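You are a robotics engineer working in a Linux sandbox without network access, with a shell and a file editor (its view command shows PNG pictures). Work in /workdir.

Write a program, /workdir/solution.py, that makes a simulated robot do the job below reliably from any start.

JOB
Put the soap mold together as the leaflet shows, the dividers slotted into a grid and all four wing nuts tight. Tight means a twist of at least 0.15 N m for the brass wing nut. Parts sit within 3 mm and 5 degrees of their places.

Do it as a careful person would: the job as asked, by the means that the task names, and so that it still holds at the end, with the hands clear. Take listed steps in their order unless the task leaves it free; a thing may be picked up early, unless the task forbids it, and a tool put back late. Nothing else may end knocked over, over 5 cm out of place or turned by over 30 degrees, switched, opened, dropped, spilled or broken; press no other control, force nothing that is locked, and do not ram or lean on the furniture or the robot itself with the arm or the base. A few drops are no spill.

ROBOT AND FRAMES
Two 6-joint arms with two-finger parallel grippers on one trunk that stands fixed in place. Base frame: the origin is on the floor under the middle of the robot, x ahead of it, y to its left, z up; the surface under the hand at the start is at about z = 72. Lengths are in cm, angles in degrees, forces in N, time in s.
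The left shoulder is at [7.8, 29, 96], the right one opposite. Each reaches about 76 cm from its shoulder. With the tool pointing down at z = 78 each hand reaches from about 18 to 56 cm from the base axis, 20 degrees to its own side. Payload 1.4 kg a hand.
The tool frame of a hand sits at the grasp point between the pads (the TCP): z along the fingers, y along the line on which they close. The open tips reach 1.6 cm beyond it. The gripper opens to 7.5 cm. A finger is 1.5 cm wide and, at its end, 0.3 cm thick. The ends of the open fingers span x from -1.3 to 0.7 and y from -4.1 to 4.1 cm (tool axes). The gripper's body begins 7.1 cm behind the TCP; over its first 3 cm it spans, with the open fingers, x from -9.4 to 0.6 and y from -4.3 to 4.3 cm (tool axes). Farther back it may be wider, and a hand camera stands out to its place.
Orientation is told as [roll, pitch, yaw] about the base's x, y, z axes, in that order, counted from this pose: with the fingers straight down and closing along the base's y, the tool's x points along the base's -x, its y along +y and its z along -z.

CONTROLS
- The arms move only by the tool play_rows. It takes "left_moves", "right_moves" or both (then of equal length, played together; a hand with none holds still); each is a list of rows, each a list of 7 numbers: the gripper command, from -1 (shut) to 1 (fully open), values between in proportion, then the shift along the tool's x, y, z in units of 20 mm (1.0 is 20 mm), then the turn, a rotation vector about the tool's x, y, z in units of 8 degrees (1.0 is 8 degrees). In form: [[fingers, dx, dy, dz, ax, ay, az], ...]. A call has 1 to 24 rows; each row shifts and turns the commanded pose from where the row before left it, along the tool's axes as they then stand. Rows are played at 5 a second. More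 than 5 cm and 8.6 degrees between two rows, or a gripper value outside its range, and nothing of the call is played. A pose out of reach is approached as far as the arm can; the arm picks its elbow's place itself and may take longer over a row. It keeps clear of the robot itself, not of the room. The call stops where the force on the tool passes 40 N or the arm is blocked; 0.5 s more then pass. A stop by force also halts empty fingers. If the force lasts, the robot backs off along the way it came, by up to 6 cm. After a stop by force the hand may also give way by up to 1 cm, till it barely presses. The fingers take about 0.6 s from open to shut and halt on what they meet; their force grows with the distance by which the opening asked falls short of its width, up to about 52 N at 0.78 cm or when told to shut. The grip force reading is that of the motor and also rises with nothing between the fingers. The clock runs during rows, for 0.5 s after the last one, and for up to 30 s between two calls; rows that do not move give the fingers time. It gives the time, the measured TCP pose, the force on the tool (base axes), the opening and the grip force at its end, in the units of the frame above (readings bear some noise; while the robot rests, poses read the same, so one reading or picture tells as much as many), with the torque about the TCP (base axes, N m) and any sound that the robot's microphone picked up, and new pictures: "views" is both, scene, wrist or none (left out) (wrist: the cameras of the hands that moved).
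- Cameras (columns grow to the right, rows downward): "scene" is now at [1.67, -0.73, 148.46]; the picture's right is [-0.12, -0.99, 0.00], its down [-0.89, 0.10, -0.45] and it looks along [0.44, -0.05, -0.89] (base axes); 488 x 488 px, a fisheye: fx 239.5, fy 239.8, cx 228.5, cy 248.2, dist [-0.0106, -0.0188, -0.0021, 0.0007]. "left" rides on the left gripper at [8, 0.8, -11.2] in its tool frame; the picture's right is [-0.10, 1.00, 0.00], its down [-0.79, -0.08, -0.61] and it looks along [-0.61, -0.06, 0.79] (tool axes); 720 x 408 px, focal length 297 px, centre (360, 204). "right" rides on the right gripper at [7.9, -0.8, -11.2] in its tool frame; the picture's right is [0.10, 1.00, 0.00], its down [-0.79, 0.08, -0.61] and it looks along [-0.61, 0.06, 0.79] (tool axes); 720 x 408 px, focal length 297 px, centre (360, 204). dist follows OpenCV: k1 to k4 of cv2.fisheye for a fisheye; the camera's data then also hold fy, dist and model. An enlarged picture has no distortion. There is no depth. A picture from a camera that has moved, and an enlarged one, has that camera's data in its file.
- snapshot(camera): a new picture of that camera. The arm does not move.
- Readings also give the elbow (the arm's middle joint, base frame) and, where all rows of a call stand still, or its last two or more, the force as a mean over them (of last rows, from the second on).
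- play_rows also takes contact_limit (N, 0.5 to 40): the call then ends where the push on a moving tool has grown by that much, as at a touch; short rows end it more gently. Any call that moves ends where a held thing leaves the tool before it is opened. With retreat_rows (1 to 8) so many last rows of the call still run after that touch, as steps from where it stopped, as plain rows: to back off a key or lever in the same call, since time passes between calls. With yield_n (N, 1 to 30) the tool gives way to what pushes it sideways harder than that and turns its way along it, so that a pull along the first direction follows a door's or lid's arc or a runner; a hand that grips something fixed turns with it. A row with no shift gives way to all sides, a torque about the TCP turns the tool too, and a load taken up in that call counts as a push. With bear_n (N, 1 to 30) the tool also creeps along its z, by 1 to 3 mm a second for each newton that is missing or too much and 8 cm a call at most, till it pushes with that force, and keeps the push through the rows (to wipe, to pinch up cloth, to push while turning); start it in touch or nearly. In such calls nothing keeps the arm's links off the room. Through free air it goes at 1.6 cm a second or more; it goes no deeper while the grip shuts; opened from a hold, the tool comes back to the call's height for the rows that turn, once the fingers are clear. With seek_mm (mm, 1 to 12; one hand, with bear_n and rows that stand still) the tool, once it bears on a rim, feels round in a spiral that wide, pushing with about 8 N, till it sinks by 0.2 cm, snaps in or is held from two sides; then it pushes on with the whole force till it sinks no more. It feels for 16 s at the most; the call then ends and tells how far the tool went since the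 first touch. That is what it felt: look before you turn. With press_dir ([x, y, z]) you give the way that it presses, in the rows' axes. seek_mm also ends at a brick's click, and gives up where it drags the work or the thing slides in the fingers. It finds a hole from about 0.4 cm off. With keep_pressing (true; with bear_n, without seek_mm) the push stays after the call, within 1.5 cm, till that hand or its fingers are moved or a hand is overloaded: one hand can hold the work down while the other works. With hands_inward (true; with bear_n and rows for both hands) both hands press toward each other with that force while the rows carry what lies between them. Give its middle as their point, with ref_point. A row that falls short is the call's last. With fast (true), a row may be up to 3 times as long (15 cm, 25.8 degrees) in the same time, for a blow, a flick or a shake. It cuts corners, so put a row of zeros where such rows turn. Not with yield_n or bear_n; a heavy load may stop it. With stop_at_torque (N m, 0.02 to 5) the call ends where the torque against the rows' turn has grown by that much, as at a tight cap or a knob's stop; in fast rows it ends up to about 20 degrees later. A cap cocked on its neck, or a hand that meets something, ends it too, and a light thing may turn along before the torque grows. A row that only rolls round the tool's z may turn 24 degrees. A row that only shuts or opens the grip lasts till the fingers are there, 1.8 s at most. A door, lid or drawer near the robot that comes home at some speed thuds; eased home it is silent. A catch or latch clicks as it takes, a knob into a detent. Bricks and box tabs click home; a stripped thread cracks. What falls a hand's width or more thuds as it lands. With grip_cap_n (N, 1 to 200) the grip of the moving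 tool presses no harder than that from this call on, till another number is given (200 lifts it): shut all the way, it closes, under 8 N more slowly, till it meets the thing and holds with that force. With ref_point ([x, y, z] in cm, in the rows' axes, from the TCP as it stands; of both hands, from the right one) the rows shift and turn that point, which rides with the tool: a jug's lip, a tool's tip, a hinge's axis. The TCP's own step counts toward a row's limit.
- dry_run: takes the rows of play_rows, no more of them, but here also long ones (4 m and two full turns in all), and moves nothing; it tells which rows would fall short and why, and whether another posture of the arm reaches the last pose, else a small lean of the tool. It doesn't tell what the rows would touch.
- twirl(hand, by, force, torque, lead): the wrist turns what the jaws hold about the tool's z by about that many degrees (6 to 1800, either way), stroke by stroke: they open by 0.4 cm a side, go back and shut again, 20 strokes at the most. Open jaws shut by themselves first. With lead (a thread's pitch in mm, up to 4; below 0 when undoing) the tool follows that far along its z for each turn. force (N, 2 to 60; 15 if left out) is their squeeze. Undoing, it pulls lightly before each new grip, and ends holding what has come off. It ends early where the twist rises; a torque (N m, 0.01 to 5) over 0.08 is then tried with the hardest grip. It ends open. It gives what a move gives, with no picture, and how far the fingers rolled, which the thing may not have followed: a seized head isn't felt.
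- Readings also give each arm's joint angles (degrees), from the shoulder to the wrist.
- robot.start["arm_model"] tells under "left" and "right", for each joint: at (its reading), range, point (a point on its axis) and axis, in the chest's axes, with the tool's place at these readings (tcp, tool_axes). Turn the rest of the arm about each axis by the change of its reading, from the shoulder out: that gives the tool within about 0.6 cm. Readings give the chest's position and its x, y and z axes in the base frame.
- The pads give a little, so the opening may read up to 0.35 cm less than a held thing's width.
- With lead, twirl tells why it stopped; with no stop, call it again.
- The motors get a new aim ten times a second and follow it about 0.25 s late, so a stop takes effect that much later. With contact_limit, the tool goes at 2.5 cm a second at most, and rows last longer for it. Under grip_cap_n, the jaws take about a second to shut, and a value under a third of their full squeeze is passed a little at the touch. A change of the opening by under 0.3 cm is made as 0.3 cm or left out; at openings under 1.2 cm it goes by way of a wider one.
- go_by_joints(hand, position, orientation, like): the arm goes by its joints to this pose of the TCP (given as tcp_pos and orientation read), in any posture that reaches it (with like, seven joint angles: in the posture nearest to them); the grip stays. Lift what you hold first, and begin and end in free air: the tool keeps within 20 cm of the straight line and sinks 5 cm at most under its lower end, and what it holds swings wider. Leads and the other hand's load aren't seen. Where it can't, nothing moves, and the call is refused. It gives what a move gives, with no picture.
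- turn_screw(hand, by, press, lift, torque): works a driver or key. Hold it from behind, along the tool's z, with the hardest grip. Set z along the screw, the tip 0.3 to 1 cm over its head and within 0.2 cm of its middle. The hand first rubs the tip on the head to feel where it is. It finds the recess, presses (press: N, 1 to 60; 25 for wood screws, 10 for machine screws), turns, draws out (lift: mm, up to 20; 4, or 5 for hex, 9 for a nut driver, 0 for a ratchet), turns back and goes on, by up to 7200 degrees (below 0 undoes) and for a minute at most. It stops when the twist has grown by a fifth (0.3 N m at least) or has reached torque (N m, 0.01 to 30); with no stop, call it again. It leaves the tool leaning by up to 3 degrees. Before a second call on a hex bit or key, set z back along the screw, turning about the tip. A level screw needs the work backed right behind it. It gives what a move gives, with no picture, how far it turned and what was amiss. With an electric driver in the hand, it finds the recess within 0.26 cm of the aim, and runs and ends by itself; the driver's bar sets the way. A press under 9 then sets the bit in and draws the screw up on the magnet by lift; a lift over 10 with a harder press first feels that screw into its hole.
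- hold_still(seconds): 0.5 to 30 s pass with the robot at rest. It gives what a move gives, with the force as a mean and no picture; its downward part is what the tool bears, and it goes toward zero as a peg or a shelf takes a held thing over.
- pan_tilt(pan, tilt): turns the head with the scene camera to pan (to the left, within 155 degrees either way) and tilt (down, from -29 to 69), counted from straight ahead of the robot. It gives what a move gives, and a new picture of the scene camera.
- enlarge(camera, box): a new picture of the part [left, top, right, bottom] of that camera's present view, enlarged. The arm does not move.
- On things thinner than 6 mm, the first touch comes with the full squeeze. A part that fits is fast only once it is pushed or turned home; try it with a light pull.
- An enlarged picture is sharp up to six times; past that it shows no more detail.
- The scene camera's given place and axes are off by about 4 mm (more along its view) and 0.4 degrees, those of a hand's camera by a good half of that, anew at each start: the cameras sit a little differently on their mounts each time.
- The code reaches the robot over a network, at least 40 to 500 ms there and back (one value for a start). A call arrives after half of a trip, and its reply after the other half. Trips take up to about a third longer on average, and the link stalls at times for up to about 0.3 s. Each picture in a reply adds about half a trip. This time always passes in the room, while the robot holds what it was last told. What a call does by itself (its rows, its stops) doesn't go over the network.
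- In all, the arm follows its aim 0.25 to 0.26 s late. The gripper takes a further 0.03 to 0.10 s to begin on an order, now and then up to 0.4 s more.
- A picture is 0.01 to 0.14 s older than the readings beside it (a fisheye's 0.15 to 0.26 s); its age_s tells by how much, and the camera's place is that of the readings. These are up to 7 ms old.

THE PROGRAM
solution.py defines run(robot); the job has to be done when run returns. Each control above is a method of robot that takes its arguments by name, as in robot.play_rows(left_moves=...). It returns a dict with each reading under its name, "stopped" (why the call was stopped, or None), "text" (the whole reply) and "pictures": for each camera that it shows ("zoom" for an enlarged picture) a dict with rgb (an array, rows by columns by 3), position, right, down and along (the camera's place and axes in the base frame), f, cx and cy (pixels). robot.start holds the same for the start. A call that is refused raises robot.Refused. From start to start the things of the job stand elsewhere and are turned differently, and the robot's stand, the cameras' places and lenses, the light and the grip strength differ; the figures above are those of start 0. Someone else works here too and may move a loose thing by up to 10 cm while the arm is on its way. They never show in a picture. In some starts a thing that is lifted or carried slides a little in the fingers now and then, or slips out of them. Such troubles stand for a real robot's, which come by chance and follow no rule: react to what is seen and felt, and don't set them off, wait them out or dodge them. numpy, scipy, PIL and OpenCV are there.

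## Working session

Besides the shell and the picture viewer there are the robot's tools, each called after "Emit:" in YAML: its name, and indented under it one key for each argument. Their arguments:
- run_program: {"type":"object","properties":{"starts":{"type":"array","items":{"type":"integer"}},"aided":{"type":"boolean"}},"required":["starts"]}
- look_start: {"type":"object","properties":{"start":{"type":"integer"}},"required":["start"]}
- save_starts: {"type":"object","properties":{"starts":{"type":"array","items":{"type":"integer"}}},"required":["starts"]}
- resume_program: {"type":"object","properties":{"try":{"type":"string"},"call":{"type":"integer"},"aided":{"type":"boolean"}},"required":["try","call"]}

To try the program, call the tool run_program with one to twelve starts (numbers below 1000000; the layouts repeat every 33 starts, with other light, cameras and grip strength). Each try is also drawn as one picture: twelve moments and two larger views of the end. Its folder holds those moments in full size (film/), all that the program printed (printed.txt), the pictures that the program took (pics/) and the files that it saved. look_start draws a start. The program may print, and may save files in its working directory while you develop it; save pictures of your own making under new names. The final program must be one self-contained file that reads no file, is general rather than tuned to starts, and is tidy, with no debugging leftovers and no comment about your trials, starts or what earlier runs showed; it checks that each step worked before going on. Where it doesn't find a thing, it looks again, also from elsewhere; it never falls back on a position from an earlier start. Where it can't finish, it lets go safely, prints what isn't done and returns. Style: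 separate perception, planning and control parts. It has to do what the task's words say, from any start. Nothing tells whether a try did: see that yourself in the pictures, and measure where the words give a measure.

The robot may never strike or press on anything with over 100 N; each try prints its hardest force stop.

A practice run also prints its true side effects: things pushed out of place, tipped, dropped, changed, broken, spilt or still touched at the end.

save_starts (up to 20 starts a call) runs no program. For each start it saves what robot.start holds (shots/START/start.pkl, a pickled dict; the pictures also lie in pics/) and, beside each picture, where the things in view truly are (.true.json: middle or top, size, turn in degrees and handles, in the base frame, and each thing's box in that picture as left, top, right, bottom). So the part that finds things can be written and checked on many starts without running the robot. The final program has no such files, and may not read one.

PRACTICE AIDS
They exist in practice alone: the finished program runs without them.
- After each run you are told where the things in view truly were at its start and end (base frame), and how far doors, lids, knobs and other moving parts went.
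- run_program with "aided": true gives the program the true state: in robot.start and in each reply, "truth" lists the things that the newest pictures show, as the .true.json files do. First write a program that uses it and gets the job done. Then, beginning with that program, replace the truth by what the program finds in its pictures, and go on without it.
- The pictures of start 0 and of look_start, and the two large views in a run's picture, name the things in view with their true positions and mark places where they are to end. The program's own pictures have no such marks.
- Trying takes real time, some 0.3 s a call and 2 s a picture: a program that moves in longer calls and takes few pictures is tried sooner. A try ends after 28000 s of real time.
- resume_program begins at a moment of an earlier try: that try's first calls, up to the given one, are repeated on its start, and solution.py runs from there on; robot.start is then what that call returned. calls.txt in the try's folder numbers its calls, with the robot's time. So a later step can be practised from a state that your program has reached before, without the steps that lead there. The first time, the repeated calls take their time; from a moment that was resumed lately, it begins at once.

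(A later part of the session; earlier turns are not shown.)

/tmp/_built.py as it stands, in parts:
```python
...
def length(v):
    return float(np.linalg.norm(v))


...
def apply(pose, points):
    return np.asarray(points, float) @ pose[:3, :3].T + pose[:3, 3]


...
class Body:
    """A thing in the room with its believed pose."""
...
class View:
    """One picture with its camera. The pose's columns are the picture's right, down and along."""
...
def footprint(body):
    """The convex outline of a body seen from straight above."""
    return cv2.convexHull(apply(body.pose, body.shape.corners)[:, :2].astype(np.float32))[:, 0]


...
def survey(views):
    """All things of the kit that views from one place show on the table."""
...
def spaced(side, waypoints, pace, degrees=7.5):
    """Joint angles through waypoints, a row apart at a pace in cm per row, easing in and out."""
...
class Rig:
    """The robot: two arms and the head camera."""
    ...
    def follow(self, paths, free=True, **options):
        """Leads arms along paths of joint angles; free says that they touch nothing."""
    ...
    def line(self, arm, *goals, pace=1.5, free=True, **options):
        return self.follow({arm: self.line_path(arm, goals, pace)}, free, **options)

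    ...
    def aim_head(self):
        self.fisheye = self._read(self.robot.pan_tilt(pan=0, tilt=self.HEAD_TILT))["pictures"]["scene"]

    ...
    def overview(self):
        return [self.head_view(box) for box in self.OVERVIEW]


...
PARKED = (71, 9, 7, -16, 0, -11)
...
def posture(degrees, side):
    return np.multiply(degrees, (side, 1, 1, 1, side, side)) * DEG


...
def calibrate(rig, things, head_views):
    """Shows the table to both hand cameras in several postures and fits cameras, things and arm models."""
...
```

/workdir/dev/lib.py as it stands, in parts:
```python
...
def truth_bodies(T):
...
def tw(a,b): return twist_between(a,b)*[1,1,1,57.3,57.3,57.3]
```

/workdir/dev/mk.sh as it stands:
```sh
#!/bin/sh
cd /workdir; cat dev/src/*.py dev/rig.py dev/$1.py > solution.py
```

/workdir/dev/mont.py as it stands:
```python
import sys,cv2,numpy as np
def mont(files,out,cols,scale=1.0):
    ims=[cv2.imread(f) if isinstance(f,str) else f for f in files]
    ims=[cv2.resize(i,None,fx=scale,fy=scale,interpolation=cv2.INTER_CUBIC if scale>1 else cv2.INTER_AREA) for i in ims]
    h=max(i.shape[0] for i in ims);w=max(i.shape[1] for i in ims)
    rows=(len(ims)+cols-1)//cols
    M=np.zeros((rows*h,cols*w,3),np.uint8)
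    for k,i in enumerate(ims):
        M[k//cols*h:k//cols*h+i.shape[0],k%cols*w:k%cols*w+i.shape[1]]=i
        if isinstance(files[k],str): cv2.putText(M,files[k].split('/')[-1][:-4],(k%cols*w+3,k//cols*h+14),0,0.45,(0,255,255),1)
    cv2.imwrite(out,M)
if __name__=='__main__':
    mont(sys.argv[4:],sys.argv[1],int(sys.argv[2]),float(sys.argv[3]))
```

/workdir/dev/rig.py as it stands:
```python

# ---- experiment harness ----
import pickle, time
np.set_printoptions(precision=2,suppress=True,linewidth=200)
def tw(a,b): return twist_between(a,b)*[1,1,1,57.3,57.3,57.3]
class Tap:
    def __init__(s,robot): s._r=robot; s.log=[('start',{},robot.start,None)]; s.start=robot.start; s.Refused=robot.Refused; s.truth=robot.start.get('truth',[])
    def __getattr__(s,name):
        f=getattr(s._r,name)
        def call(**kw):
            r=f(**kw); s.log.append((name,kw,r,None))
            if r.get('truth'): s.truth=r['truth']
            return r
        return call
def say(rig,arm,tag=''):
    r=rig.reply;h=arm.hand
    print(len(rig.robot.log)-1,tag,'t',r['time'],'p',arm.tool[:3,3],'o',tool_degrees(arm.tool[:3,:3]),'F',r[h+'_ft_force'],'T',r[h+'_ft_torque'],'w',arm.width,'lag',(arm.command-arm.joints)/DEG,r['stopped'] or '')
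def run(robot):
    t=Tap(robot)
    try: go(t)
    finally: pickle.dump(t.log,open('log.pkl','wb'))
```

View /tmp/m.png

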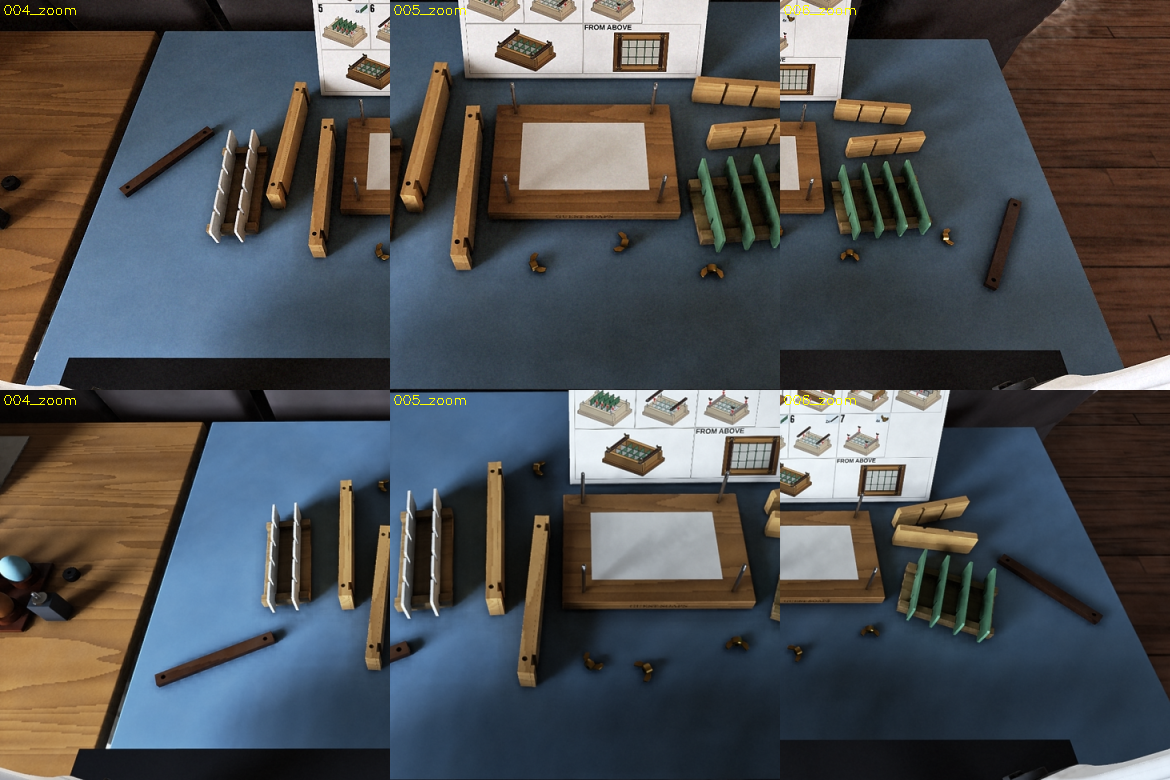

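View /tmp/m2.png

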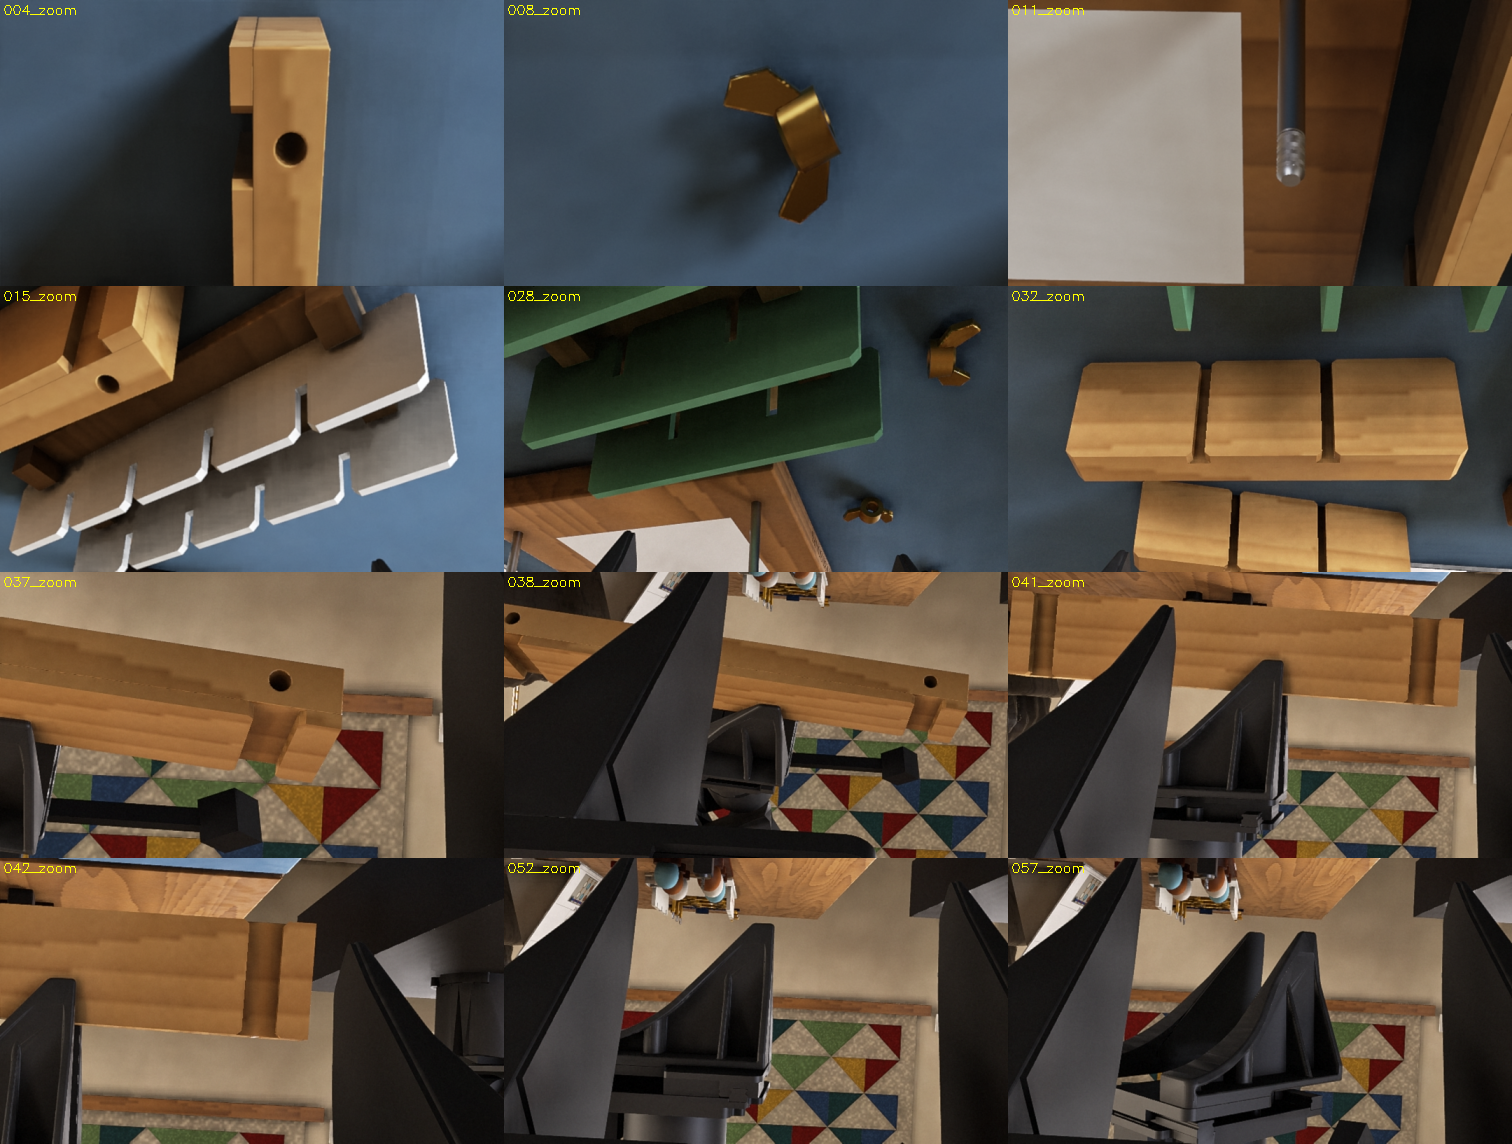

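```bash
cd /workdir; cat > dev/e10.py <<'E'
def go(robot):
    rig=Rig(robot)
    rig.follow({a:spaced(a.side,[a.joints,posture(PARKED,a.side)],3.5) for a in rig.arms})
    rig.aim_head();V=rig.overview();things=survey(V)
    calibrate(rig,things,V)
    print(len(things))
    pickle.dump(([(b.kind,b.pose) for b in things]),open('things.pkl','wb'))
E
sh dev/mk.sh e10
```

```text
(no output)
```

Emit:
run_program:
  starts: [10,11,12,13,14,15,16,17,18,19]
  aided: true

```text
start 10: the program ran to its end; ended at 39 s after 13 calls; force stops 0; side effects: none; picture: runs/014_start10/film.png
truly, at the start (base frame, cm): long mold wall middle [33.0, -0.2, 74.5], turned -93.0 degrees; short mold wall middle [60.2, -47.9, 74.5], turned 6.0 degrees; dark clamp bar middle [45.9, -54.2, 72.6], turned -12.0 degrees; long mold wall middle [46.9, 18.4, 74.5], turned -5.0 degrees; short mold wall middle [73.9, -37.8, 74.5], turned 136.0 degrees; dark clamp bar middle [42.3, 39.3, 72.6], turned 179.0 degrees; long white divider middle [47.8, 30.9, 75.0], turned 2.0 degrees; long white divider middle [47.9, 26.7, 75.0], turned 2.0 degrees; short green divider middle [47.6, -27.7, 75.0], turned -9.0 degrees; short green divider middle [46.9, -31.9, 75.0], turned -9.0 degrees; short green divider middle [46.2, -36.0, 75.0], turned -9.0 degrees; short green divider middle [45.5, -40.2, 75.0], turned -9.0 degrees; brass wing nut middle [69.3, -13.5, 72.7], turned -15.0 degrees; brass wing nut middle [38.1, -9.7, 72.7], turned 102.0 degrees; brass wing nut middle [42.3, 12.5, 72.7], turned -179.0 degrees; narrow divider holder middle [47.8, 28.8, 73.0], turned -88.0 degrees
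truly, at the end (base frame, cm): long mold wall middle [33.0, -0.2, 74.5], turned -93.0 degrees; short mold wall middle [60.2, -47.9, 74.5], turned 6.0 degrees; dark clamp bar middle [45.9, -54.2, 72.6], turned -12.0 degrees; long mold wall middle [46.9, 18.4, 74.5], turned -5.0 degrees; short mold wall middle [73.9, -37.8, 74.5], turned 136.0 degrees; dark clamp bar middle [42.3, 39.3, 72.6], turned 179.0 degrees; long white divider middle [47.8, 30.9, 75.0], turned 2.0 degrees; long white divider middle [47.9, 26.7, 75.0], turned 2.0 degrees; short green divider middle [47.6, -27.7, 75.0], turned -9.0 degrees; short green divider middle [46.9, -31.9, 75.0], turned -9.0 degrees; short green divider middle [46.2, -36.0, 75.0], turned -9.0 degrees; short green divider middle [45.5, -40.2, 75.0], turned -9.0 degrees; brass wing nut middle [69.3, -13.5, 72.7], turned -15.0 degrees; brass wing nut middle [38.1, -9.7, 72.7], turned 102.0 degrees; brass wing nut middle [42.3, 12.5, 72.7], turned -179.0 degrees; brass wing nut middle [69.2, -26.2, 72.7], turned -112.0 degrees
20

start 11: the program ran to its end; ended at 36 s after 13 calls; force stops 0; side effects: none; picture: runs/014_start11/film.png
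truly, at the start (base frame, cm): long mold wall middle [52.9, 22.5, 74.5], turned 174.0 degrees; short mold wall middle [65.6, -32.4, 74.5], turned -130.0 degrees; dark clamp bar middle [47.8, -43.3, 72.6], turned -11.0 degrees; long mold wall middle [55.5, 28.9, 74.5], turned -4.0 degrees; short mold wall middle [33.2, -28.0, 74.5], turned -111.0 degrees; dark clamp bar middle [39.0, 49.6, 72.6], turned 35.0 degrees; long white divider middle [52.0, 39.1, 75.0], turned 0.0 degrees; long white divider middle [52.0, 34.9, 75.0], turned 0.0 degrees; short green divider middle [46.5, -19.4, 75.0], turned 2.0 degrees; short green divider middle [46.7, -23.6, 75.0], turned 2.0 degrees; short green divider middle [46.8, -27.8, 75.0], turned 2.0 degrees; short green divider middle [46.9, -32.0, 75.0], turned 2.0 degrees; brass wing nut middle [32.7, -9.4, 72.7], turned 80.0 degrees; brass wing nut middle [29.8, 21.9, 72.7], turned 73.0 degrees; brass wing nut middle [24.6, -10.3, 72.7], turned -3.0 degrees; brass wing nut middle [29.1, 5.6, 72.7], turned -150.0 degrees
truly, at the end (base frame, cm): long mold wall middle [52.9, 22.5, 74.5], turned 174.0 degrees; short mold wall middle [65.6, -32.4, 74.5], turned -130.0 degrees; dark clamp bar middle [47.8, -43.3, 72.6], turned -11.0 degrees; long mold wall middle [55.5, 28.9, 74.5], turned -4.0 degrees; short mold wall middle [33.2, -28.0, 74.5], turned -111.0 degrees; dark clamp bar middle [39.0, 49.6, 72.6], turned 35.0 degrees; long white divider middle [52.0, 39.1, 75.0], turned 0.0 degrees; long white divider middle [52.0, 34.9, 75.0], turned 0.0 degrees; short green divider middle [46.5, -19.4, 75.0], turned 2.0 degrees; short green divider middle [46.7, -23.6, 75.0], turned 2.0 degrees; short green divider middle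 [46.8, -27.8, 75.0], turned 2.0 degrees; short green divider middle [46.9, -32.0, 75.0], turned 2.0 degrees; brass wing nut middle [32.7, -9.4, 72.7], turned 80.0 degrees; brass wing nut middle [29.8, 21.9, 72.7], turned 73.0 degrees; brass wing nut middle [24.6, -10.3, 72.7], turned -3.0 degrees; brass wing nut middle [29.1, 5.6, 72.7], turned -150.0 degrees
20

start 12: the program ran to its end; ended at 40 s after 13 calls; force stops 0; side effects: none; picture: runs/014_start12/film.png
truly, at the start (base frame, cm): long mold wall middle [52.7, 27.9, 74.5], turned -6.0 degrees; short mold wall middle [55.5, -23.6, 74.5], turned -96.0 degrees; dark clamp bar middle [30.9, -31.9, 72.6], turned 100.0 degrees; long mold wall middle [53.0, 33.6, 74.5], turned 0.0 degrees; short mold wall middle [69.9, -20.4, 74.5], turned 14.0 degrees; dark clamp bar middle [48.2, 51.4, 72.6], turned -180.0 degrees; long white divider middle [46.5, 45.1, 75.0], turned 2.0 degrees; long white divider middle [46.6, 40.9, 75.0], turned 2.0 degrees; short green divider middle [44.1, -13.6, 75.0], turned 5.0 degrees; short green divider middle [44.4, -17.8, 75.0], turned 5.0 degrees; short green divider middle [44.8, -22.0, 75.0], turned 5.0 degrees; short green divider middle [45.1, -26.2, 75.0], turned 5.0 degrees; brass wing nut middle [35.4, 27.9, 72.7], turned -26.0 degrees; brass wing nut middle [37.6, 0.2, 72.7], turned -15.0 degrees; brass wing nut middle [68.3, 8.7, 72.7], turned -94.0 degrees; brass wing nut middle [28.9, -18.5, 72.7], turned 130.0 degrees
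truly, at the end (base frame, cm): long mold wall middle [52.7, 27.9, 74.5], turned -6.0 degrees; short mold wall middle [55.5, -23.6, 74.5], turned -96.0 degrees; dark clamp bar middle [30.9, -31.9, 72.6], turned 100.0 degrees; long mold wall middle [53.0, 33.6, 74.5], turned 0.0 degrees; short mold wall middle [69.9, -20.4, 74.5], turned 14.0 degrees; dark clamp bar middle [48.2, 51.4, 72.6], turned -180.0 degrees; long white divider middle [46.5, 45.1, 75.0], turned 2.0 degrees; long white divider middle [46.6, 40.9, 75.0], turned 2.0 degrees; short green divider middle [44.1, -13.6, 75.0], turned 5.0 degrees; short green divider middle [44.4, -17.8, 75.0], turned 5.0 degrees; short green divider middle [44.8, -22.0, 75.0], turned 5.0 degrees; short green divider middle [45.1, -26.2, 75.0], turned 5.0 degrees; brass wing nut middle [35.4, 27.9, 72.7], turned -26.0 degrees; brass wing nut middle [37.6, 0.2, 72.7], turned -15.0 degrees; brass wing nut middle [68.3, 8.7, 72.7], turned -94.0 degrees; brass wing nut middle [28.9, -18.5, 72.7], turned 130.0 degrees
20

start 13: the program ran to its end; ended at 41 s after 13 calls; force stops 0; side effects: none; picture: runs/014_start13/film.png
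truly, at the start (base frame, cm): long mold wall middle [54.0, 17.9, 74.5], turned -1.0 degrees; short mold wall middle [65.7, -49.6, 74.5], turned 151.0 degrees; dark clamp bar middle [32.0, -25.4, 72.6], turned -98.0 degrees; long mold wall middle [52.2, 23.1, 74.5], turned -5.0 degrees; short mold wall middle [70.4, -29.8, 74.5], turned -86.0 degrees; dark clamp bar middle [61.0, 45.2, 72.6], turned -40.0 degrees; long white divider middle [52.0, 34.1, 75.0], turned 0.0 degrees; long white divider middle [52.0, 29.9, 75.0], turned 0.0 degrees; short green divider middle [52.3, -25.2, 75.0], turned -7.0 degrees; short green divider middle [51.8, -29.4, 75.0], turned -7.0 degrees; short green divider middle [51.3, -33.5, 75.0], turned -7.0 degrees; short green divider middle [50.8, -37.7, 75.0], turned -7.0 degrees; brass wing nut middle [38.4, 12.9, 72.7], turned -126.0 degrees; brass wing nut middle [40.4, 5.4, 72.7], turned 112.0 degrees; brass wing nut middle [33.3, 10.8, 72.7], turned -126.0 degrees; brass wing nut middle [53.7, -43.8, 72.7], turned -18.0 degrees
truly, at the end (base frame, cm): long mold wall middle [54.0, 17.9, 74.5], turned -1.0 degrees; short mold wall middle [65.7, -49.6, 74.5], turned 151.0 degrees; dark clamp bar middle [32.0, -25.4, 72.6], turned -98.0 degrees; long mold wall middle [52.2, 23.1, 74.5], turned -5.0 degrees; short mold wall middle [70.4, -29.8, 74.5], turned -86.0 degrees; dark clamp bar middle [61.0, 45.2, 72.6], turned -40.0 degrees; long white divider middle [52.0, 34.1, 75.0], turned 0.0 degrees; long white divider middle [52.0, 29.9, 75.0], turned 0.0 degrees; short green divider middle [52.3, -25.2, 75.0], turned -7.0 degrees; short green divider middle [51.8, -29.4, 75.0], turned -7.0 degrees; short green divider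 middle [51.3, -33.5, 75.0], turned -7.0 degrees; short green divider middle [50.8, -37.7, 75.0], turned -7.0 degrees; brass wing nut middle [38.4, 12.9, 72.7], turned -126.0 degrees; brass wing nut middle [40.4, 5.4, 72.7], turned 112.0 degrees; brass wing nut middle [33.3, 10.8, 72.7], turned -126.0 degrees; brass wing nut middle [53.7, -43.8, 72.7], turned -18.0 degrees
20

start 14: the program ran to its end; ended at 42 s after 13 calls; force stops 0; side effects: none; picture: runs/014_start14/film.png
truly, at the start (base frame, cm): long mold wall middle [43.5, 14.1, 74.5], turned -2.0 degrees; short mold wall middle [80.5, -34.9, 74.5], turned 119.0 degrees; dark clamp bar middle [55.0, -47.6, 72.6], turned -9.0 degrees; long mold wall middle [46.6, 18.8, 74.5], turned -2.0 degrees; short mold wall middle [50.8, -55.9, 74.5], turned 178.0 degrees; dark clamp bar middle [70.5, 35.9, 72.6], turned 112.0 degrees; long white divider middle [48.1, 29.5, 75.0], turned 9.0 degrees; long white divider middle [48.8, 25.3, 75.0], turned 9.0 degrees; short green divider middle [56.2, -27.9, 75.0], turned 15.0 degrees; short green divider middle [57.3, -32.0, 75.0], turned 15.0 degrees; short green divider middle [58.4, -36.0, 75.0], turned 15.0 degrees; short green divider middle [59.5, -40.1, 75.0], turned 15.0 degrees; brass wing nut middle [34.1, -1.9, 72.7], turned -79.0 degrees; brass wing nut middle [40.1, 3.2, 72.7], turned -125.0 degrees; brass wing nut middle [41.6, -9.2, 72.7], turned 137.0 degrees; brass wing nut middle [39.3, -24.5, 72.7], turned 23.0 degrees
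truly, at the end (base frame, cm): long mold wall middle [43.5, 14.1, 74.5], turned -2.0 degrees; short mold wall middle [80.5, -34.9, 74.5], turned 119.0 degrees; dark clamp bar middle [55.0, -47.6, 72.6], turned -9.0 degrees; long mold wall middle [46.6, 18.8, 74.5], turned -2.0 degrees; short mold wall middle [50.8, -55.9, 74.5], turned 178.0 degrees; dark clamp bar middle [70.5, 35.9, 72.6], turned 112.0 degrees; long white divider middle [48.1, 29.5, 75.0], turned 9.0 degrees; long white divider middle [48.8, 25.3, 75.0], turned 9.0 degrees; short green divider middle [56.2, -27.9, 75.0], turned 15.0 degrees; short green divider middle [57.3, -32.0, 75.0], turned 15.0 degrees; short green divider middle [58.4, -36.0, 75.0], turned 15.0 degrees; short green divider middle [59.5, -40.1, 75.0], turned 15.0 degrees; brass wing nut middle [34.1, -1.9, 72.7], turned -79.0 degrees; brass wing nut middle [40.1, 3.2, 72.7], turned -125.0 degrees; brass wing nut middle [41.6, -9.2, 72.7], turned 137.0 degrees; brass wing nut middle [39.3, -24.5, 72.7], turned 23.0 degrees
20

start 15: the program ran to its end; ended at 38 s after 13 calls; force stops 0; side effects: none; picture: runs/014_start15/film.png
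truly, at the start (base frame, cm): long mold wall middle [55.7, 28.5, 74.5], turned 174.0 degrees; short mold wall middle [65.0, -21.8, 74.5], turned -80.0 degrees; dark clamp bar middle [41.6, -40.3, 72.6], turned -173.0 degrees; long mold wall middle [57.7, 56.0, 74.5], turned -22.0 degrees; short mold wall middle [71.5, -39.8, 74.5], turned 13.0 degrees; dark clamp bar middle [57.8, 45.1, 72.6], turned 2.0 degrees; long white divider middle [57.1, 39.3, 75.0], turned 1.0 degrees; long white divider middle [57.2, 35.1, 75.0], turned 1.0 degrees; short green divider middle [44.0, -18.5, 75.0], turned 8.0 degrees; short green divider middle [44.5, -22.6, 75.0], turned 8.0 degrees; short green divider middle [45.1, -26.8, 75.0], turned 8.0 degrees; short green divider middle [45.7, -31.0, 75.0], turned 8.0 degrees; brass wing nut middle [40.0, 0.9, 72.7], turned 53.0 degrees; brass wing nut middle [46.0, 19.3, 72.7], turned 121.0 degrees; brass wing nut middle [32.8, 17.2, 72.7], turned -60.0 degrees; brass wing nut middle [41.8, 9.8, 72.7], turned 125.0 degrees
truly, at the end (base frame, cm): long mold wall middle [55.7, 28.5, 74.5], turned 174.0 degrees; short mold wall middle [65.0, -21.8, 74.5], turned -80.0 degrees; dark clamp bar middle [41.6, -40.3, 72.6], turned -173.0 degrees; long mold wall middle [57.7, 56.0, 74.5], turned -22.0 degrees; short mold wall middle [71.5, -39.8, 74.5], turned 13.0 degrees; dark clamp bar middle [57.8, 45.1, 72.6], turned 2.0 degrees; long white divider middle [57.1, 39.3, 75.0], turned 1.0 degrees; long white divider middle [57.2, 35.1, 75.0], turned 1.0 degrees; short green divider middle [44.0, -18.5, 75.0], turned 8.0 degrees; short green divider middle [44.5, -22.6, 75.0], turned 8.0 degrees; short green divider middle [45.1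, -26.8, 75.0], turned 8.0 degrees; short green divider middle [45.7, -31.0, 75.0], turned 8.0 degrees; brass wing nut middle [40.0, 0.9, 72.7], turned 53.0 degrees; brass wing nut middle [32.8, 17.2, 72.7], turned -60.0 degrees; brass wing nut middle [41.8, 9.8, 72.7], turned 125.0 degrees; wide divider holder middle [44.8, -24.7, 73.0], turned -82.0 degrees
20

start 16: the program ran to its end; ended at 34 s after 13 calls; force stops 0; side effects: none; picture: runs/014_start16/film.png
truly, at the start (base frame, cm): long mold wall middle [55.0, 14.5, 74.5], turned -1.0 degrees; short mold wall middle [69.1, -22.5, 74.5], turned -99.0 degrees; dark clamp bar middle [40.5, -53.9, 72.6], turned -78.0 degrees; long mold wall middle [49.1, 19.7, 74.5], turned 0.0 degrees; short mold wall middle [65.2, -38.4, 74.5], turned 43.0 degrees; dark clamp bar middle [64.0, 38.5, 72.6], turned -17.0 degrees; long white divider middle [52.0, 29.1, 75.0], turned 0.0 degrees; long white divider middle [52.0, 24.9, 75.0], turned 0.0 degrees; short green divider middle [45.3, -26.9, 75.0], turned -7.0 degrees; short green divider middle [44.8, -31.1, 75.0], turned -7.0 degrees; short green divider middle [44.3, -35.3, 75.0], turned -7.0 degrees; short green divider middle [43.8, -39.4, 75.0], turned -7.0 degrees; brass wing nut middle [36.3, -1.6, 72.7], turned -106.0 degrees; brass wing nut middle [37.9, -10.6, 72.7], turned 145.0 degrees; brass wing nut middle [30.8, 4.1, 72.7], turned 111.0 degrees; narrow divider holder middle [52.0, 27.0, 73.0], turned -90.0 degrees
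truly, at the end (base frame, cm): long mold wall middle [55.0, 14.5, 74.5], turned -1.0 degrees; short mold wall middle [69.1, -22.5, 74.5], turned -99.0 degrees; dark clamp bar middle [40.5, -53.9, 72.6], turned -78.0 degrees; long mold wall middle [49.1, 19.7, 74.5], turned 0.0 degrees; short mold wall middle [65.2, -38.4, 74.5], turned 43.0 degrees; dark clamp bar middle [64.0, 38.5, 72.6], turned -17.0 degrees; long white divider middle [52.0, 29.1, 75.0], turned 0.0 degrees; long white divider middle [52.0, 24.9, 75.0], turned 0.0 degrees; short green divider middle [45.3, -26.9, 75.0], turned -7.0 degrees; short green divider middle [44.8, -31.1, 75.0], turned -7.0 degrees; short green divider middle [44.3, -35.3, 75.0], turned -7.0 degrees; short green divider middle [43.8, -39.4, 75.0], turned -7.0 degrees; brass wing nut middle [69.4, -3.9, 72.7], turned 76.0 degrees; brass wing nut middle [36.3, -1.6, 72.7], turned -106.0 degrees; brass wing nut middle [37.9, -10.6, 72.7], turned 145.0 degrees; brass wing nut middle [30.8, 4.1, 72.7], turned 111.0 degrees
20

start 17: the program ran to its end; ended at 38 s after 13 calls; force stops 0; side effects: none; picture: runs/014_start17/film.png
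truly, at the start (base frame, cm): long mold wall middle [38.0, 12.6, 74.5], turned -7.0 degrees; short mold wall middle [77.8, -38.8, 74.5], turned 129.0 degrees; dark clamp bar middle [25.4, -32.2, 72.6], turned 87.0 degrees; long mold wall middle [53.5, 37.5, 74.5], turned -13.0 degrees; short mold wall middle [62.9, -46.1, 74.5], turned -104.0 degrees; dark clamp bar middle [52.0, 29.8, 72.6], turned -4.0 degrees; long white divider middle [52.3, 24.4, 75.0], turned -1.0 degrees; long white divider middle [52.3, 20.2, 75.0], turned -1.0 degrees; short green divider middle [46.1, -35.2, 75.0], turned 27.0 degrees; short green divider middle [48.0, -38.9, 75.0], turned 27.0 degrees; short green divider middle [49.9, -42.7, 75.0], turned 27.0 degrees; short green divider middle [51.8, -46.4, 75.0], turned 27.0 degrees; brass wing nut middle [31.8, -1.3, 72.7], turned -107.0 degrees; brass wing nut middle [28.1, -7.4, 72.7], turned 53.0 degrees; brass wing nut middle [36.9, -15.0, 72.7], turned -151.0 degrees; brass wing nut middle [68.9, -36.3, 72.7], turned -177.0 degrees
truly, at the end (base frame, cm): long mold wall middle [38.0, 12.6, 74.5], turned -7.0 degrees; short mold wall middle [77.8, -38.8, 74.5], turned 129.0 degrees; dark clamp bar middle [25.4, -32.2, 72.6], turned 87.0 degrees; long mold wall middle [53.5, 37.5, 74.5], turned -13.0 degrees; short mold wall middle [62.9, -46.1, 74.5], turned -104.0 degrees; dark clamp bar middle [52.0, 29.8, 72.6], turned -4.0 degrees; long white divider middle [52.3, 24.4, 75.0], turned -1.0 degrees; long white divider middle [52.3, 20.2, 75.0], turned -1.0 degrees; short green divider middle [46.1, -35.2, 75.0], turned 27.0 degrees; short green divider middle [48.0, -38.9, 75.0], turned 27.0 degrees; short green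 divider middle [49.9, -42.7, 75.0], turned 27.0 degrees; short green divider middle [51.8, -46.4, 75.0], turned 27.0 degrees; brass wing nut middle [31.8, -1.3, 72.7], turned -107.0 degrees; brass wing nut middle [28.1, -7.4, 72.7], turned 53.0 degrees; brass wing nut middle [36.9, -15.0, 72.7], turned -151.0 degrees; brass wing nut middle [68.9, -36.3, 72.7], turned -177.0 degrees
20

start 18: the program ran to its end; ended at 33 s after 13 calls; force stops 0; side effects: none; picture: runs/014_start18/film.png
truly, at the start (base frame, cm): long mold wall middle [53.8, 16.6, 74.5], turned -3.0 degrees; short mold wall middle [60.1, -26.6, 74.5], turned 113.0 degrees; dark clamp bar middle [56.9, -49.2, 72.6], turned -111.0 degrees; long mold wall middle [41.7, 24.0, 74.5], turned -1.0 degrees; short mold wall middle [71.3, -32.8, 74.5], turned -72.0 degrees; dark clamp bar middle [45.9, 42.5, 72.6], turned -9.0 degrees; long white divider middle [55.3, 35.3, 75.0], turned 2.0 degrees; long white divider middle [55.4, 31.1, 75.0], turned 2.0 degrees; short green divider middle [41.5, -24.9, 75.0], turned 3.0 degrees; short green divider middle [41.7, -29.1, 75.0], turned 3.0 degrees; short green divider middle [41.9, -33.3, 75.0], turned 3.0 degrees; short green divider middle [42.1, -37.5, 75.0], turned 3.0 degrees; brass wing nut middle [33.0, -3.6, 72.7], turned 63.0 degrees; brass wing nut middle [33.1, 14.9, 72.7], turned -32.0 degrees; brass wing nut middle [39.5, -10.6, 72.7], turned 145.0 degrees; brass wing nut middle [37.0, 4.9, 72.7], turned 145.0 degrees
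truly, at the end (base frame, cm): long mold wall middle [53.8, 16.6, 74.5], turned -3.0 degrees; short mold wall middle [60.1, -26.6, 74.5], turned 113.0 degrees; dark clamp bar middle [56.9, -49.2, 72.6], turned -111.0 degrees; long mold wall middle [41.7, 24.0, 74.5], turned -1.0 degrees; short mold wall middle [71.3, -32.8, 74.5], turned -72.0 degrees; dark clamp bar middle [45.9, 42.5, 72.6], turned -9.0 degrees; long white divider middle [55.3, 35.3, 75.0], turned 2.0 degrees; long white divider middle [55.4, 31.1, 75.0], turned 2.0 degrees; short green divider middle [41.5, -24.9, 75.0], turned 3.0 degrees; short green divider middle [41.7, -29.1, 75.0], turned 3.0 degrees; short green divider middle [41.9, -33.3, 75.0], turned 3.0 degrees; short green divider middle [42.1, -37.5, 75.0], turned 3.0 degrees; brass wing nut middle [33.0, -3.6, 72.7], turned 63.0 degrees; brass wing nut middle [33.1, 14.9, 72.7], turned -32.0 degrees; brass wing nut middle [39.5, -10.6, 72.7], turned 145.0 degrees; brass wing nut middle [37.0, 4.9, 72.7], turned 145.0 degrees
20

start 19: the program ran to its end; ended at 37 s after 13 calls; force stops 0; side effects: none; picture: runs/014_start19/film.png
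truly, at the start (base frame, cm): long mold wall middle [51.9, 17.9, 74.5], turned -6.0 degrees; short mold wall middle [46.3, -44.2, 74.5], turned 179.0 degrees; dark clamp bar middle [51.4, -55.4, 72.6], turned -179.0 degrees; long mold wall middle [55.4, 24.5, 74.5], turned 2.0 degrees; short mold wall middle [73.5, -41.1, 74.5], turned 60.0 degrees; dark clamp bar middle [41.7, 41.3, 72.6], turned 106.0 degrees; long white divider middle [59.4, 35.6, 75.0], turned 11.0 degrees; long white divider middle [60.2, 31.5, 75.0], turned 11.0 degrees; short green divider middle [43.2, -24.9, 75.0], turned -8.0 degrees; short green divider middle [42.6, -29.1, 75.0], turned -8.0 degrees; short green divider middle [42.0, -33.3, 75.0], turned -8.0 degrees; short green divider middle [41.5, -37.4, 75.0], turned -8.0 degrees; brass wing nut middle [34.8, 5.6, 72.7], turned -59.0 degrees; brass wing nut middle [29.6, -15.0, 72.7], turned 16.0 degrees; brass wing nut middle [26.9, 13.1, 72.7], turned 110.0 degrees; wide divider holder middle [42.3, -31.2, 73.0], turned -98.0 degrees
truly, at the end (base frame, cm): long mold wall middle [51.9, 17.9, 74.5], turned -6.0 degrees; short mold wall middle [46.3, -44.2, 74.5], turned 179.0 degrees; dark clamp bar middle [51.4, -55.4, 72.6], turned -179.0 degrees; long mold wall middle [55.4, 24.5, 74.5], turned 2.0 degrees; short mold wall middle [73.5, -41.1, 74.5], turned 60.0 degrees; dark clamp bar middle [41.7, 41.3, 72.6], turned 106.0 degrees; long white divider middle [59.4, 35.6, 75.0], turned 11.0 degrees; long white divider middle [60.2, 31.5, 75.0], turned 11.0 degrees; short green divider middle [43.2, -24.9, 75.0], turned -8.0 degrees; short green divider middle [42.6, -29.1, 75.0], turned -8.0 degrees; short green divider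 middle [42.0, -33.3, 75.0], turned -8.0 degrees; short green divider middle [41.5, -37.4, 75.0], turned -8.0 degrees; brass wing nut middle [34.8, 5.6, 72.7], turned -59.0 degrees; brass wing nut middle [29.6, -15.0, 72.7], turned 16.0 degrees; brass wing nut middle [26.9, 13.1, 72.7], turned 110.0 degrees; wide divider holder middle [42.3, -31.2, 73.0], turned -98.0 degrees
20
```

```bash
cd /workdir; cat >> dev/lib.py <<'E'
def draw_layout(things,title='',k=3.0,extra=()):
    W,H=int(150*k),int(92*k)
    im=np.full((H,W,3),235,np.uint8)
    f=lambda p:np.rint(np.column_stack([(72-p[:,1])*k,(97-p[:,0])*k])*16).astype(np.int32)
    for s in (1,-1):
        for r in (49,61): cv2.circle(im,tuple(int(v) for v in f(np.array([[6,30*s]]))[0]),int(r*k*16),(190,190,190),1,cv2.LINE_AA,4)
    col={'base':(60,110,160),'long wall':(60,170,230),'short wall':(30,140,255),'bar':(40,40,80),'nut':(0,0,255),'white divider':(255,255,255),'green divider':(0,160,0),'leaflet':(200,180,180),'white rack':(150,150,150),'green rack':(150,150,150)}
    for b in things:
        cv2.fillConvexPoly(im,f(footprint(b)),col[b.kind],cv2.LINE_AA,4)
        if b.kind.endswith('wall'):
            p=f(apply(b.pose,[(0,0,0),(0,-2.5,0)]));cv2.line(im,tuple(map(int,p[0])),tuple(map(int,p[1])),(0,0,0),1,cv2.LINE_AA,4)
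        if b.kind=='nut':
            p=f(apply(b.pose,[(0,0,0),(0,0,4)]));cv2.line(im,tuple(map(int,p[0])),tuple(map(int,p[1])),(0,0,0),1,cv2.LINE_AA,4)
    for b in extra: cv2.polylines(im,[f(footprint(b))],True,(200,0,200),1,cv2.LINE_AA,4)
    cv2.putText(im,title,(4,14),0,.5,(0,0,0),1,cv2.LINE_AA);cv2.rectangle(im,(0,0),(W-1,H-1),(0,0,0))
    return im
def layouts():
    return {k:[Body(a,p) for a,p in v] for k,v in pickle.load(open('/workdir/dev/layouts.pkl','rb')).items()}
E
cat > dev/t19.py <<'E'
from lib import *
out={}
for s in range(20):
    if s>=10:
        S=[Body(k,p) for k,p in pickle.load(open(f'runs/014_start{s}/things.pkl','rb'))]
        L=pickle.load(open(f'runs/014_start{s}/log.pkl','rb'))
    else:
        L=pickle.load(open(f'runs/008_start{s}/log.pkl','rb'))
        S=survey([View(l[2]['pictures']['zoom']) for l in L if l[0]=='enlarge'][:3])
    B=truth_bodies(L[0][2]['truth']);msg=[]
    for b in B:
        c=[t for t in S if t.kind==b.kind and length(t.position-b.position)<3]
        if not c: S.append(b);msg.append('MISS '+b.kind)
        else:
            t=min(c,key=lambda t:length(t.position-b.position));d=tw(b.pose,t.pose)
            if length(d[:2])>(0.6 if s>=10 else 1.4) or abs(d[5])>8: msg.append('%s %.1f %.1f %.0f'%(b.kind,d[0],d[1],d[5]))
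    print(s,len(S),msg)
    out[s]=[(b.kind,b.pose) for b in S]
pickle.dump(out,open('dev/layouts.pkl','wb'))
LL=layouts()
mont([draw_layout(LL[s],str(s)) for s in LL],'/tmp/m.png',4)
E
python3 dev/t19.py
```

```text
0 20 ['bar 0.4 0.7 180', 'nut 0.8 0.3 9']
1 20 ['bar -0.0 -1.4 -180', 'white divider -2.0 -1.3 -0', 'white divider -2.1 -1.3 -0', 'nut -0.1 -1.1 10']
2 20 ['short wall 1.2 1.0 10', 'bar -0.1 0.7 -179', 'nut 0.0 0.2 16']
3 20 ['bar 0.8 -0.4 179']
4 20 ['long wall -1.2 -0.8 -0', 'bar 0.9 -1.0 -180', 'MISS bar']
5 20 ['bar -0.3 0.1 -180', 'nut -0.5 0.0 9']
6 20 ['bar -0.1 -0.3 180', 'bar -0.2 0.1 -180']
7 20 ['short wall 0.3 -0.4 180', 'bar 1.3 0.3 180']
8 20 ['bar -0.5 -0.3 -180']
9 20 ['bar 0.4 -0.3 180', 'bar 1.8 -0.1 180']
10 20 ['long wall 0.7 -0.3 0', 'short wall 1.0 -0.3 0', 'bar 1.1 -0.4 -180', 'short wall 1.0 -0.2 1', 'bar 0.4 -0.3 -180', 'green divider 0.8 -0.3 0', 'green divider 0.9 -0.3 0', 'green divider 0.9 -0.4 0', 'green divider 1.0 -0.3 0', 'nut 0.9 -0.2 1', 'nut 0.8 -0.4 4', 'nut 0.6 -0.3 2']
11 20 ['long wall 0.1 1.1 1', 'short wall 0.3 1.0 0', 'bar 0.4 0.9 -179', 'long wall 0.1 1.1 -0', 'short wall 0.3 0.9 0', 'bar -0.0 1.1 -0', 'white divider 0.0 1.1 0', 'white divider 0.0 1.1 0', 'green divider 0.3 0.9 0', 'green divider 0.3 0.9 0', 'green divider 0.3 0.9 0', 'green divider 0.4 0.9 0', 'nut 0.2 0.7 5', 'nut 0.2 0.9 5', 'nut 0.2 0.8 3', 'nut 0.2 1.0 2']
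12 20 ['short wall 0.0 0.0 -180', 'bar -0.2 0.1 180']
13 20 ['short wall -0.3 -0.0 -180', 'bar -0.4 0.1 -180', 'bar -0.3 0.1 180']
14 20 ['bar 0.5 0.1 180', 'short wall 0.6 0.1 1']
15 20 ['long wall -1.2 0.5 0', 'short wall -0.8 0.4 0', 'bar -0.6 0.2 -179', 'long wall -1.3 0.5 -0', 'short wall -0.6 0.5 1', 'bar -1.3 0.5 0', 'white divider -1.2 0.5 1', 'white divider -1.2 0.5 1', 'green divider -0.8 0.2 0', 'green divider -0.7 0.2 0', 'green divider -0.7 0.2 0', 'green divider -0.7 0.3 0', 'nut -0.8 0.2 2', 'nut -1.0 0.4 1', 'nut -1.1 0.3 2', 'nut -0.9 0.3 4']
16 20 ['long wall -1.1 0.0 -0', 'short wall -1.2 -0.1 -0', 'bar -1.2 0.0 -180', 'long wall -1.0 -0.0 -0', 'short wall -1.3 -0.1 -0', 'bar -1.0 -0.1 -180', 'white divider -1.0 0.0 -0', 'white divider -1.1 0.0 -0', 'green divider -1.1 -0.1 -0', 'green divider -1.2 -0.1 -0', 'green divider -1.2 -0.0 -0', 'green divider -1.3 -0.1 -0', 'nut -1.1 0.1 -0', 'nut -1.1 0.1 -3', 'nut -1.0 0.1 4', 'white rack -1.0 0.0 -0']
17 20 ['short wall -0.4 -0.1 180', 'bar -0.3 -0.0 -180']
18 20 ['long wall -0.6 0.3 -0', 'short wall -0.7 0.2 -0', 'bar -0.7 0.1 -180', 'long wall -0.6 0.3 -0', 'short wall -0.7 0.1 0', 'bar -0.6 0.3 179', 'white divider -0.7 0.2 -0', 'white divider -0.6 0.2 -0', 'green divider -0.7 0.1 -0', 'green divider -0.7 0.1 -0', 'green divider -0.7 0.1 -0', 'green divider -0.7 0.1 -0', 'nut -0.6 0.2 -2', 'nut -0.6 0.2 2', 'nut -0.6 0.2 -1']
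19 20 ['long wall -0.4 -0.4 0', 'short wall -0.0 -0.6 1', 'bar 0.1 -0.6 -180', 'long wall -0.5 -0.4 0', 'bar -0.6 -0.5 0', 'white divider -0.6 -0.4 0', 'white divider -0.5 -0.5 0', 'green divider -0.2 -0.7 1', 'green divider -0.1 -0.6 1', 'green divider -0.0 -0.6 1', 'green divider -0.1 -0.7 1', 'nut -0.3 -0.5 5', 'nut -0.2 -0.7 3', 'nut -0.4 -0.5 -4', 'green rack -0.1 -0.6 1']
```

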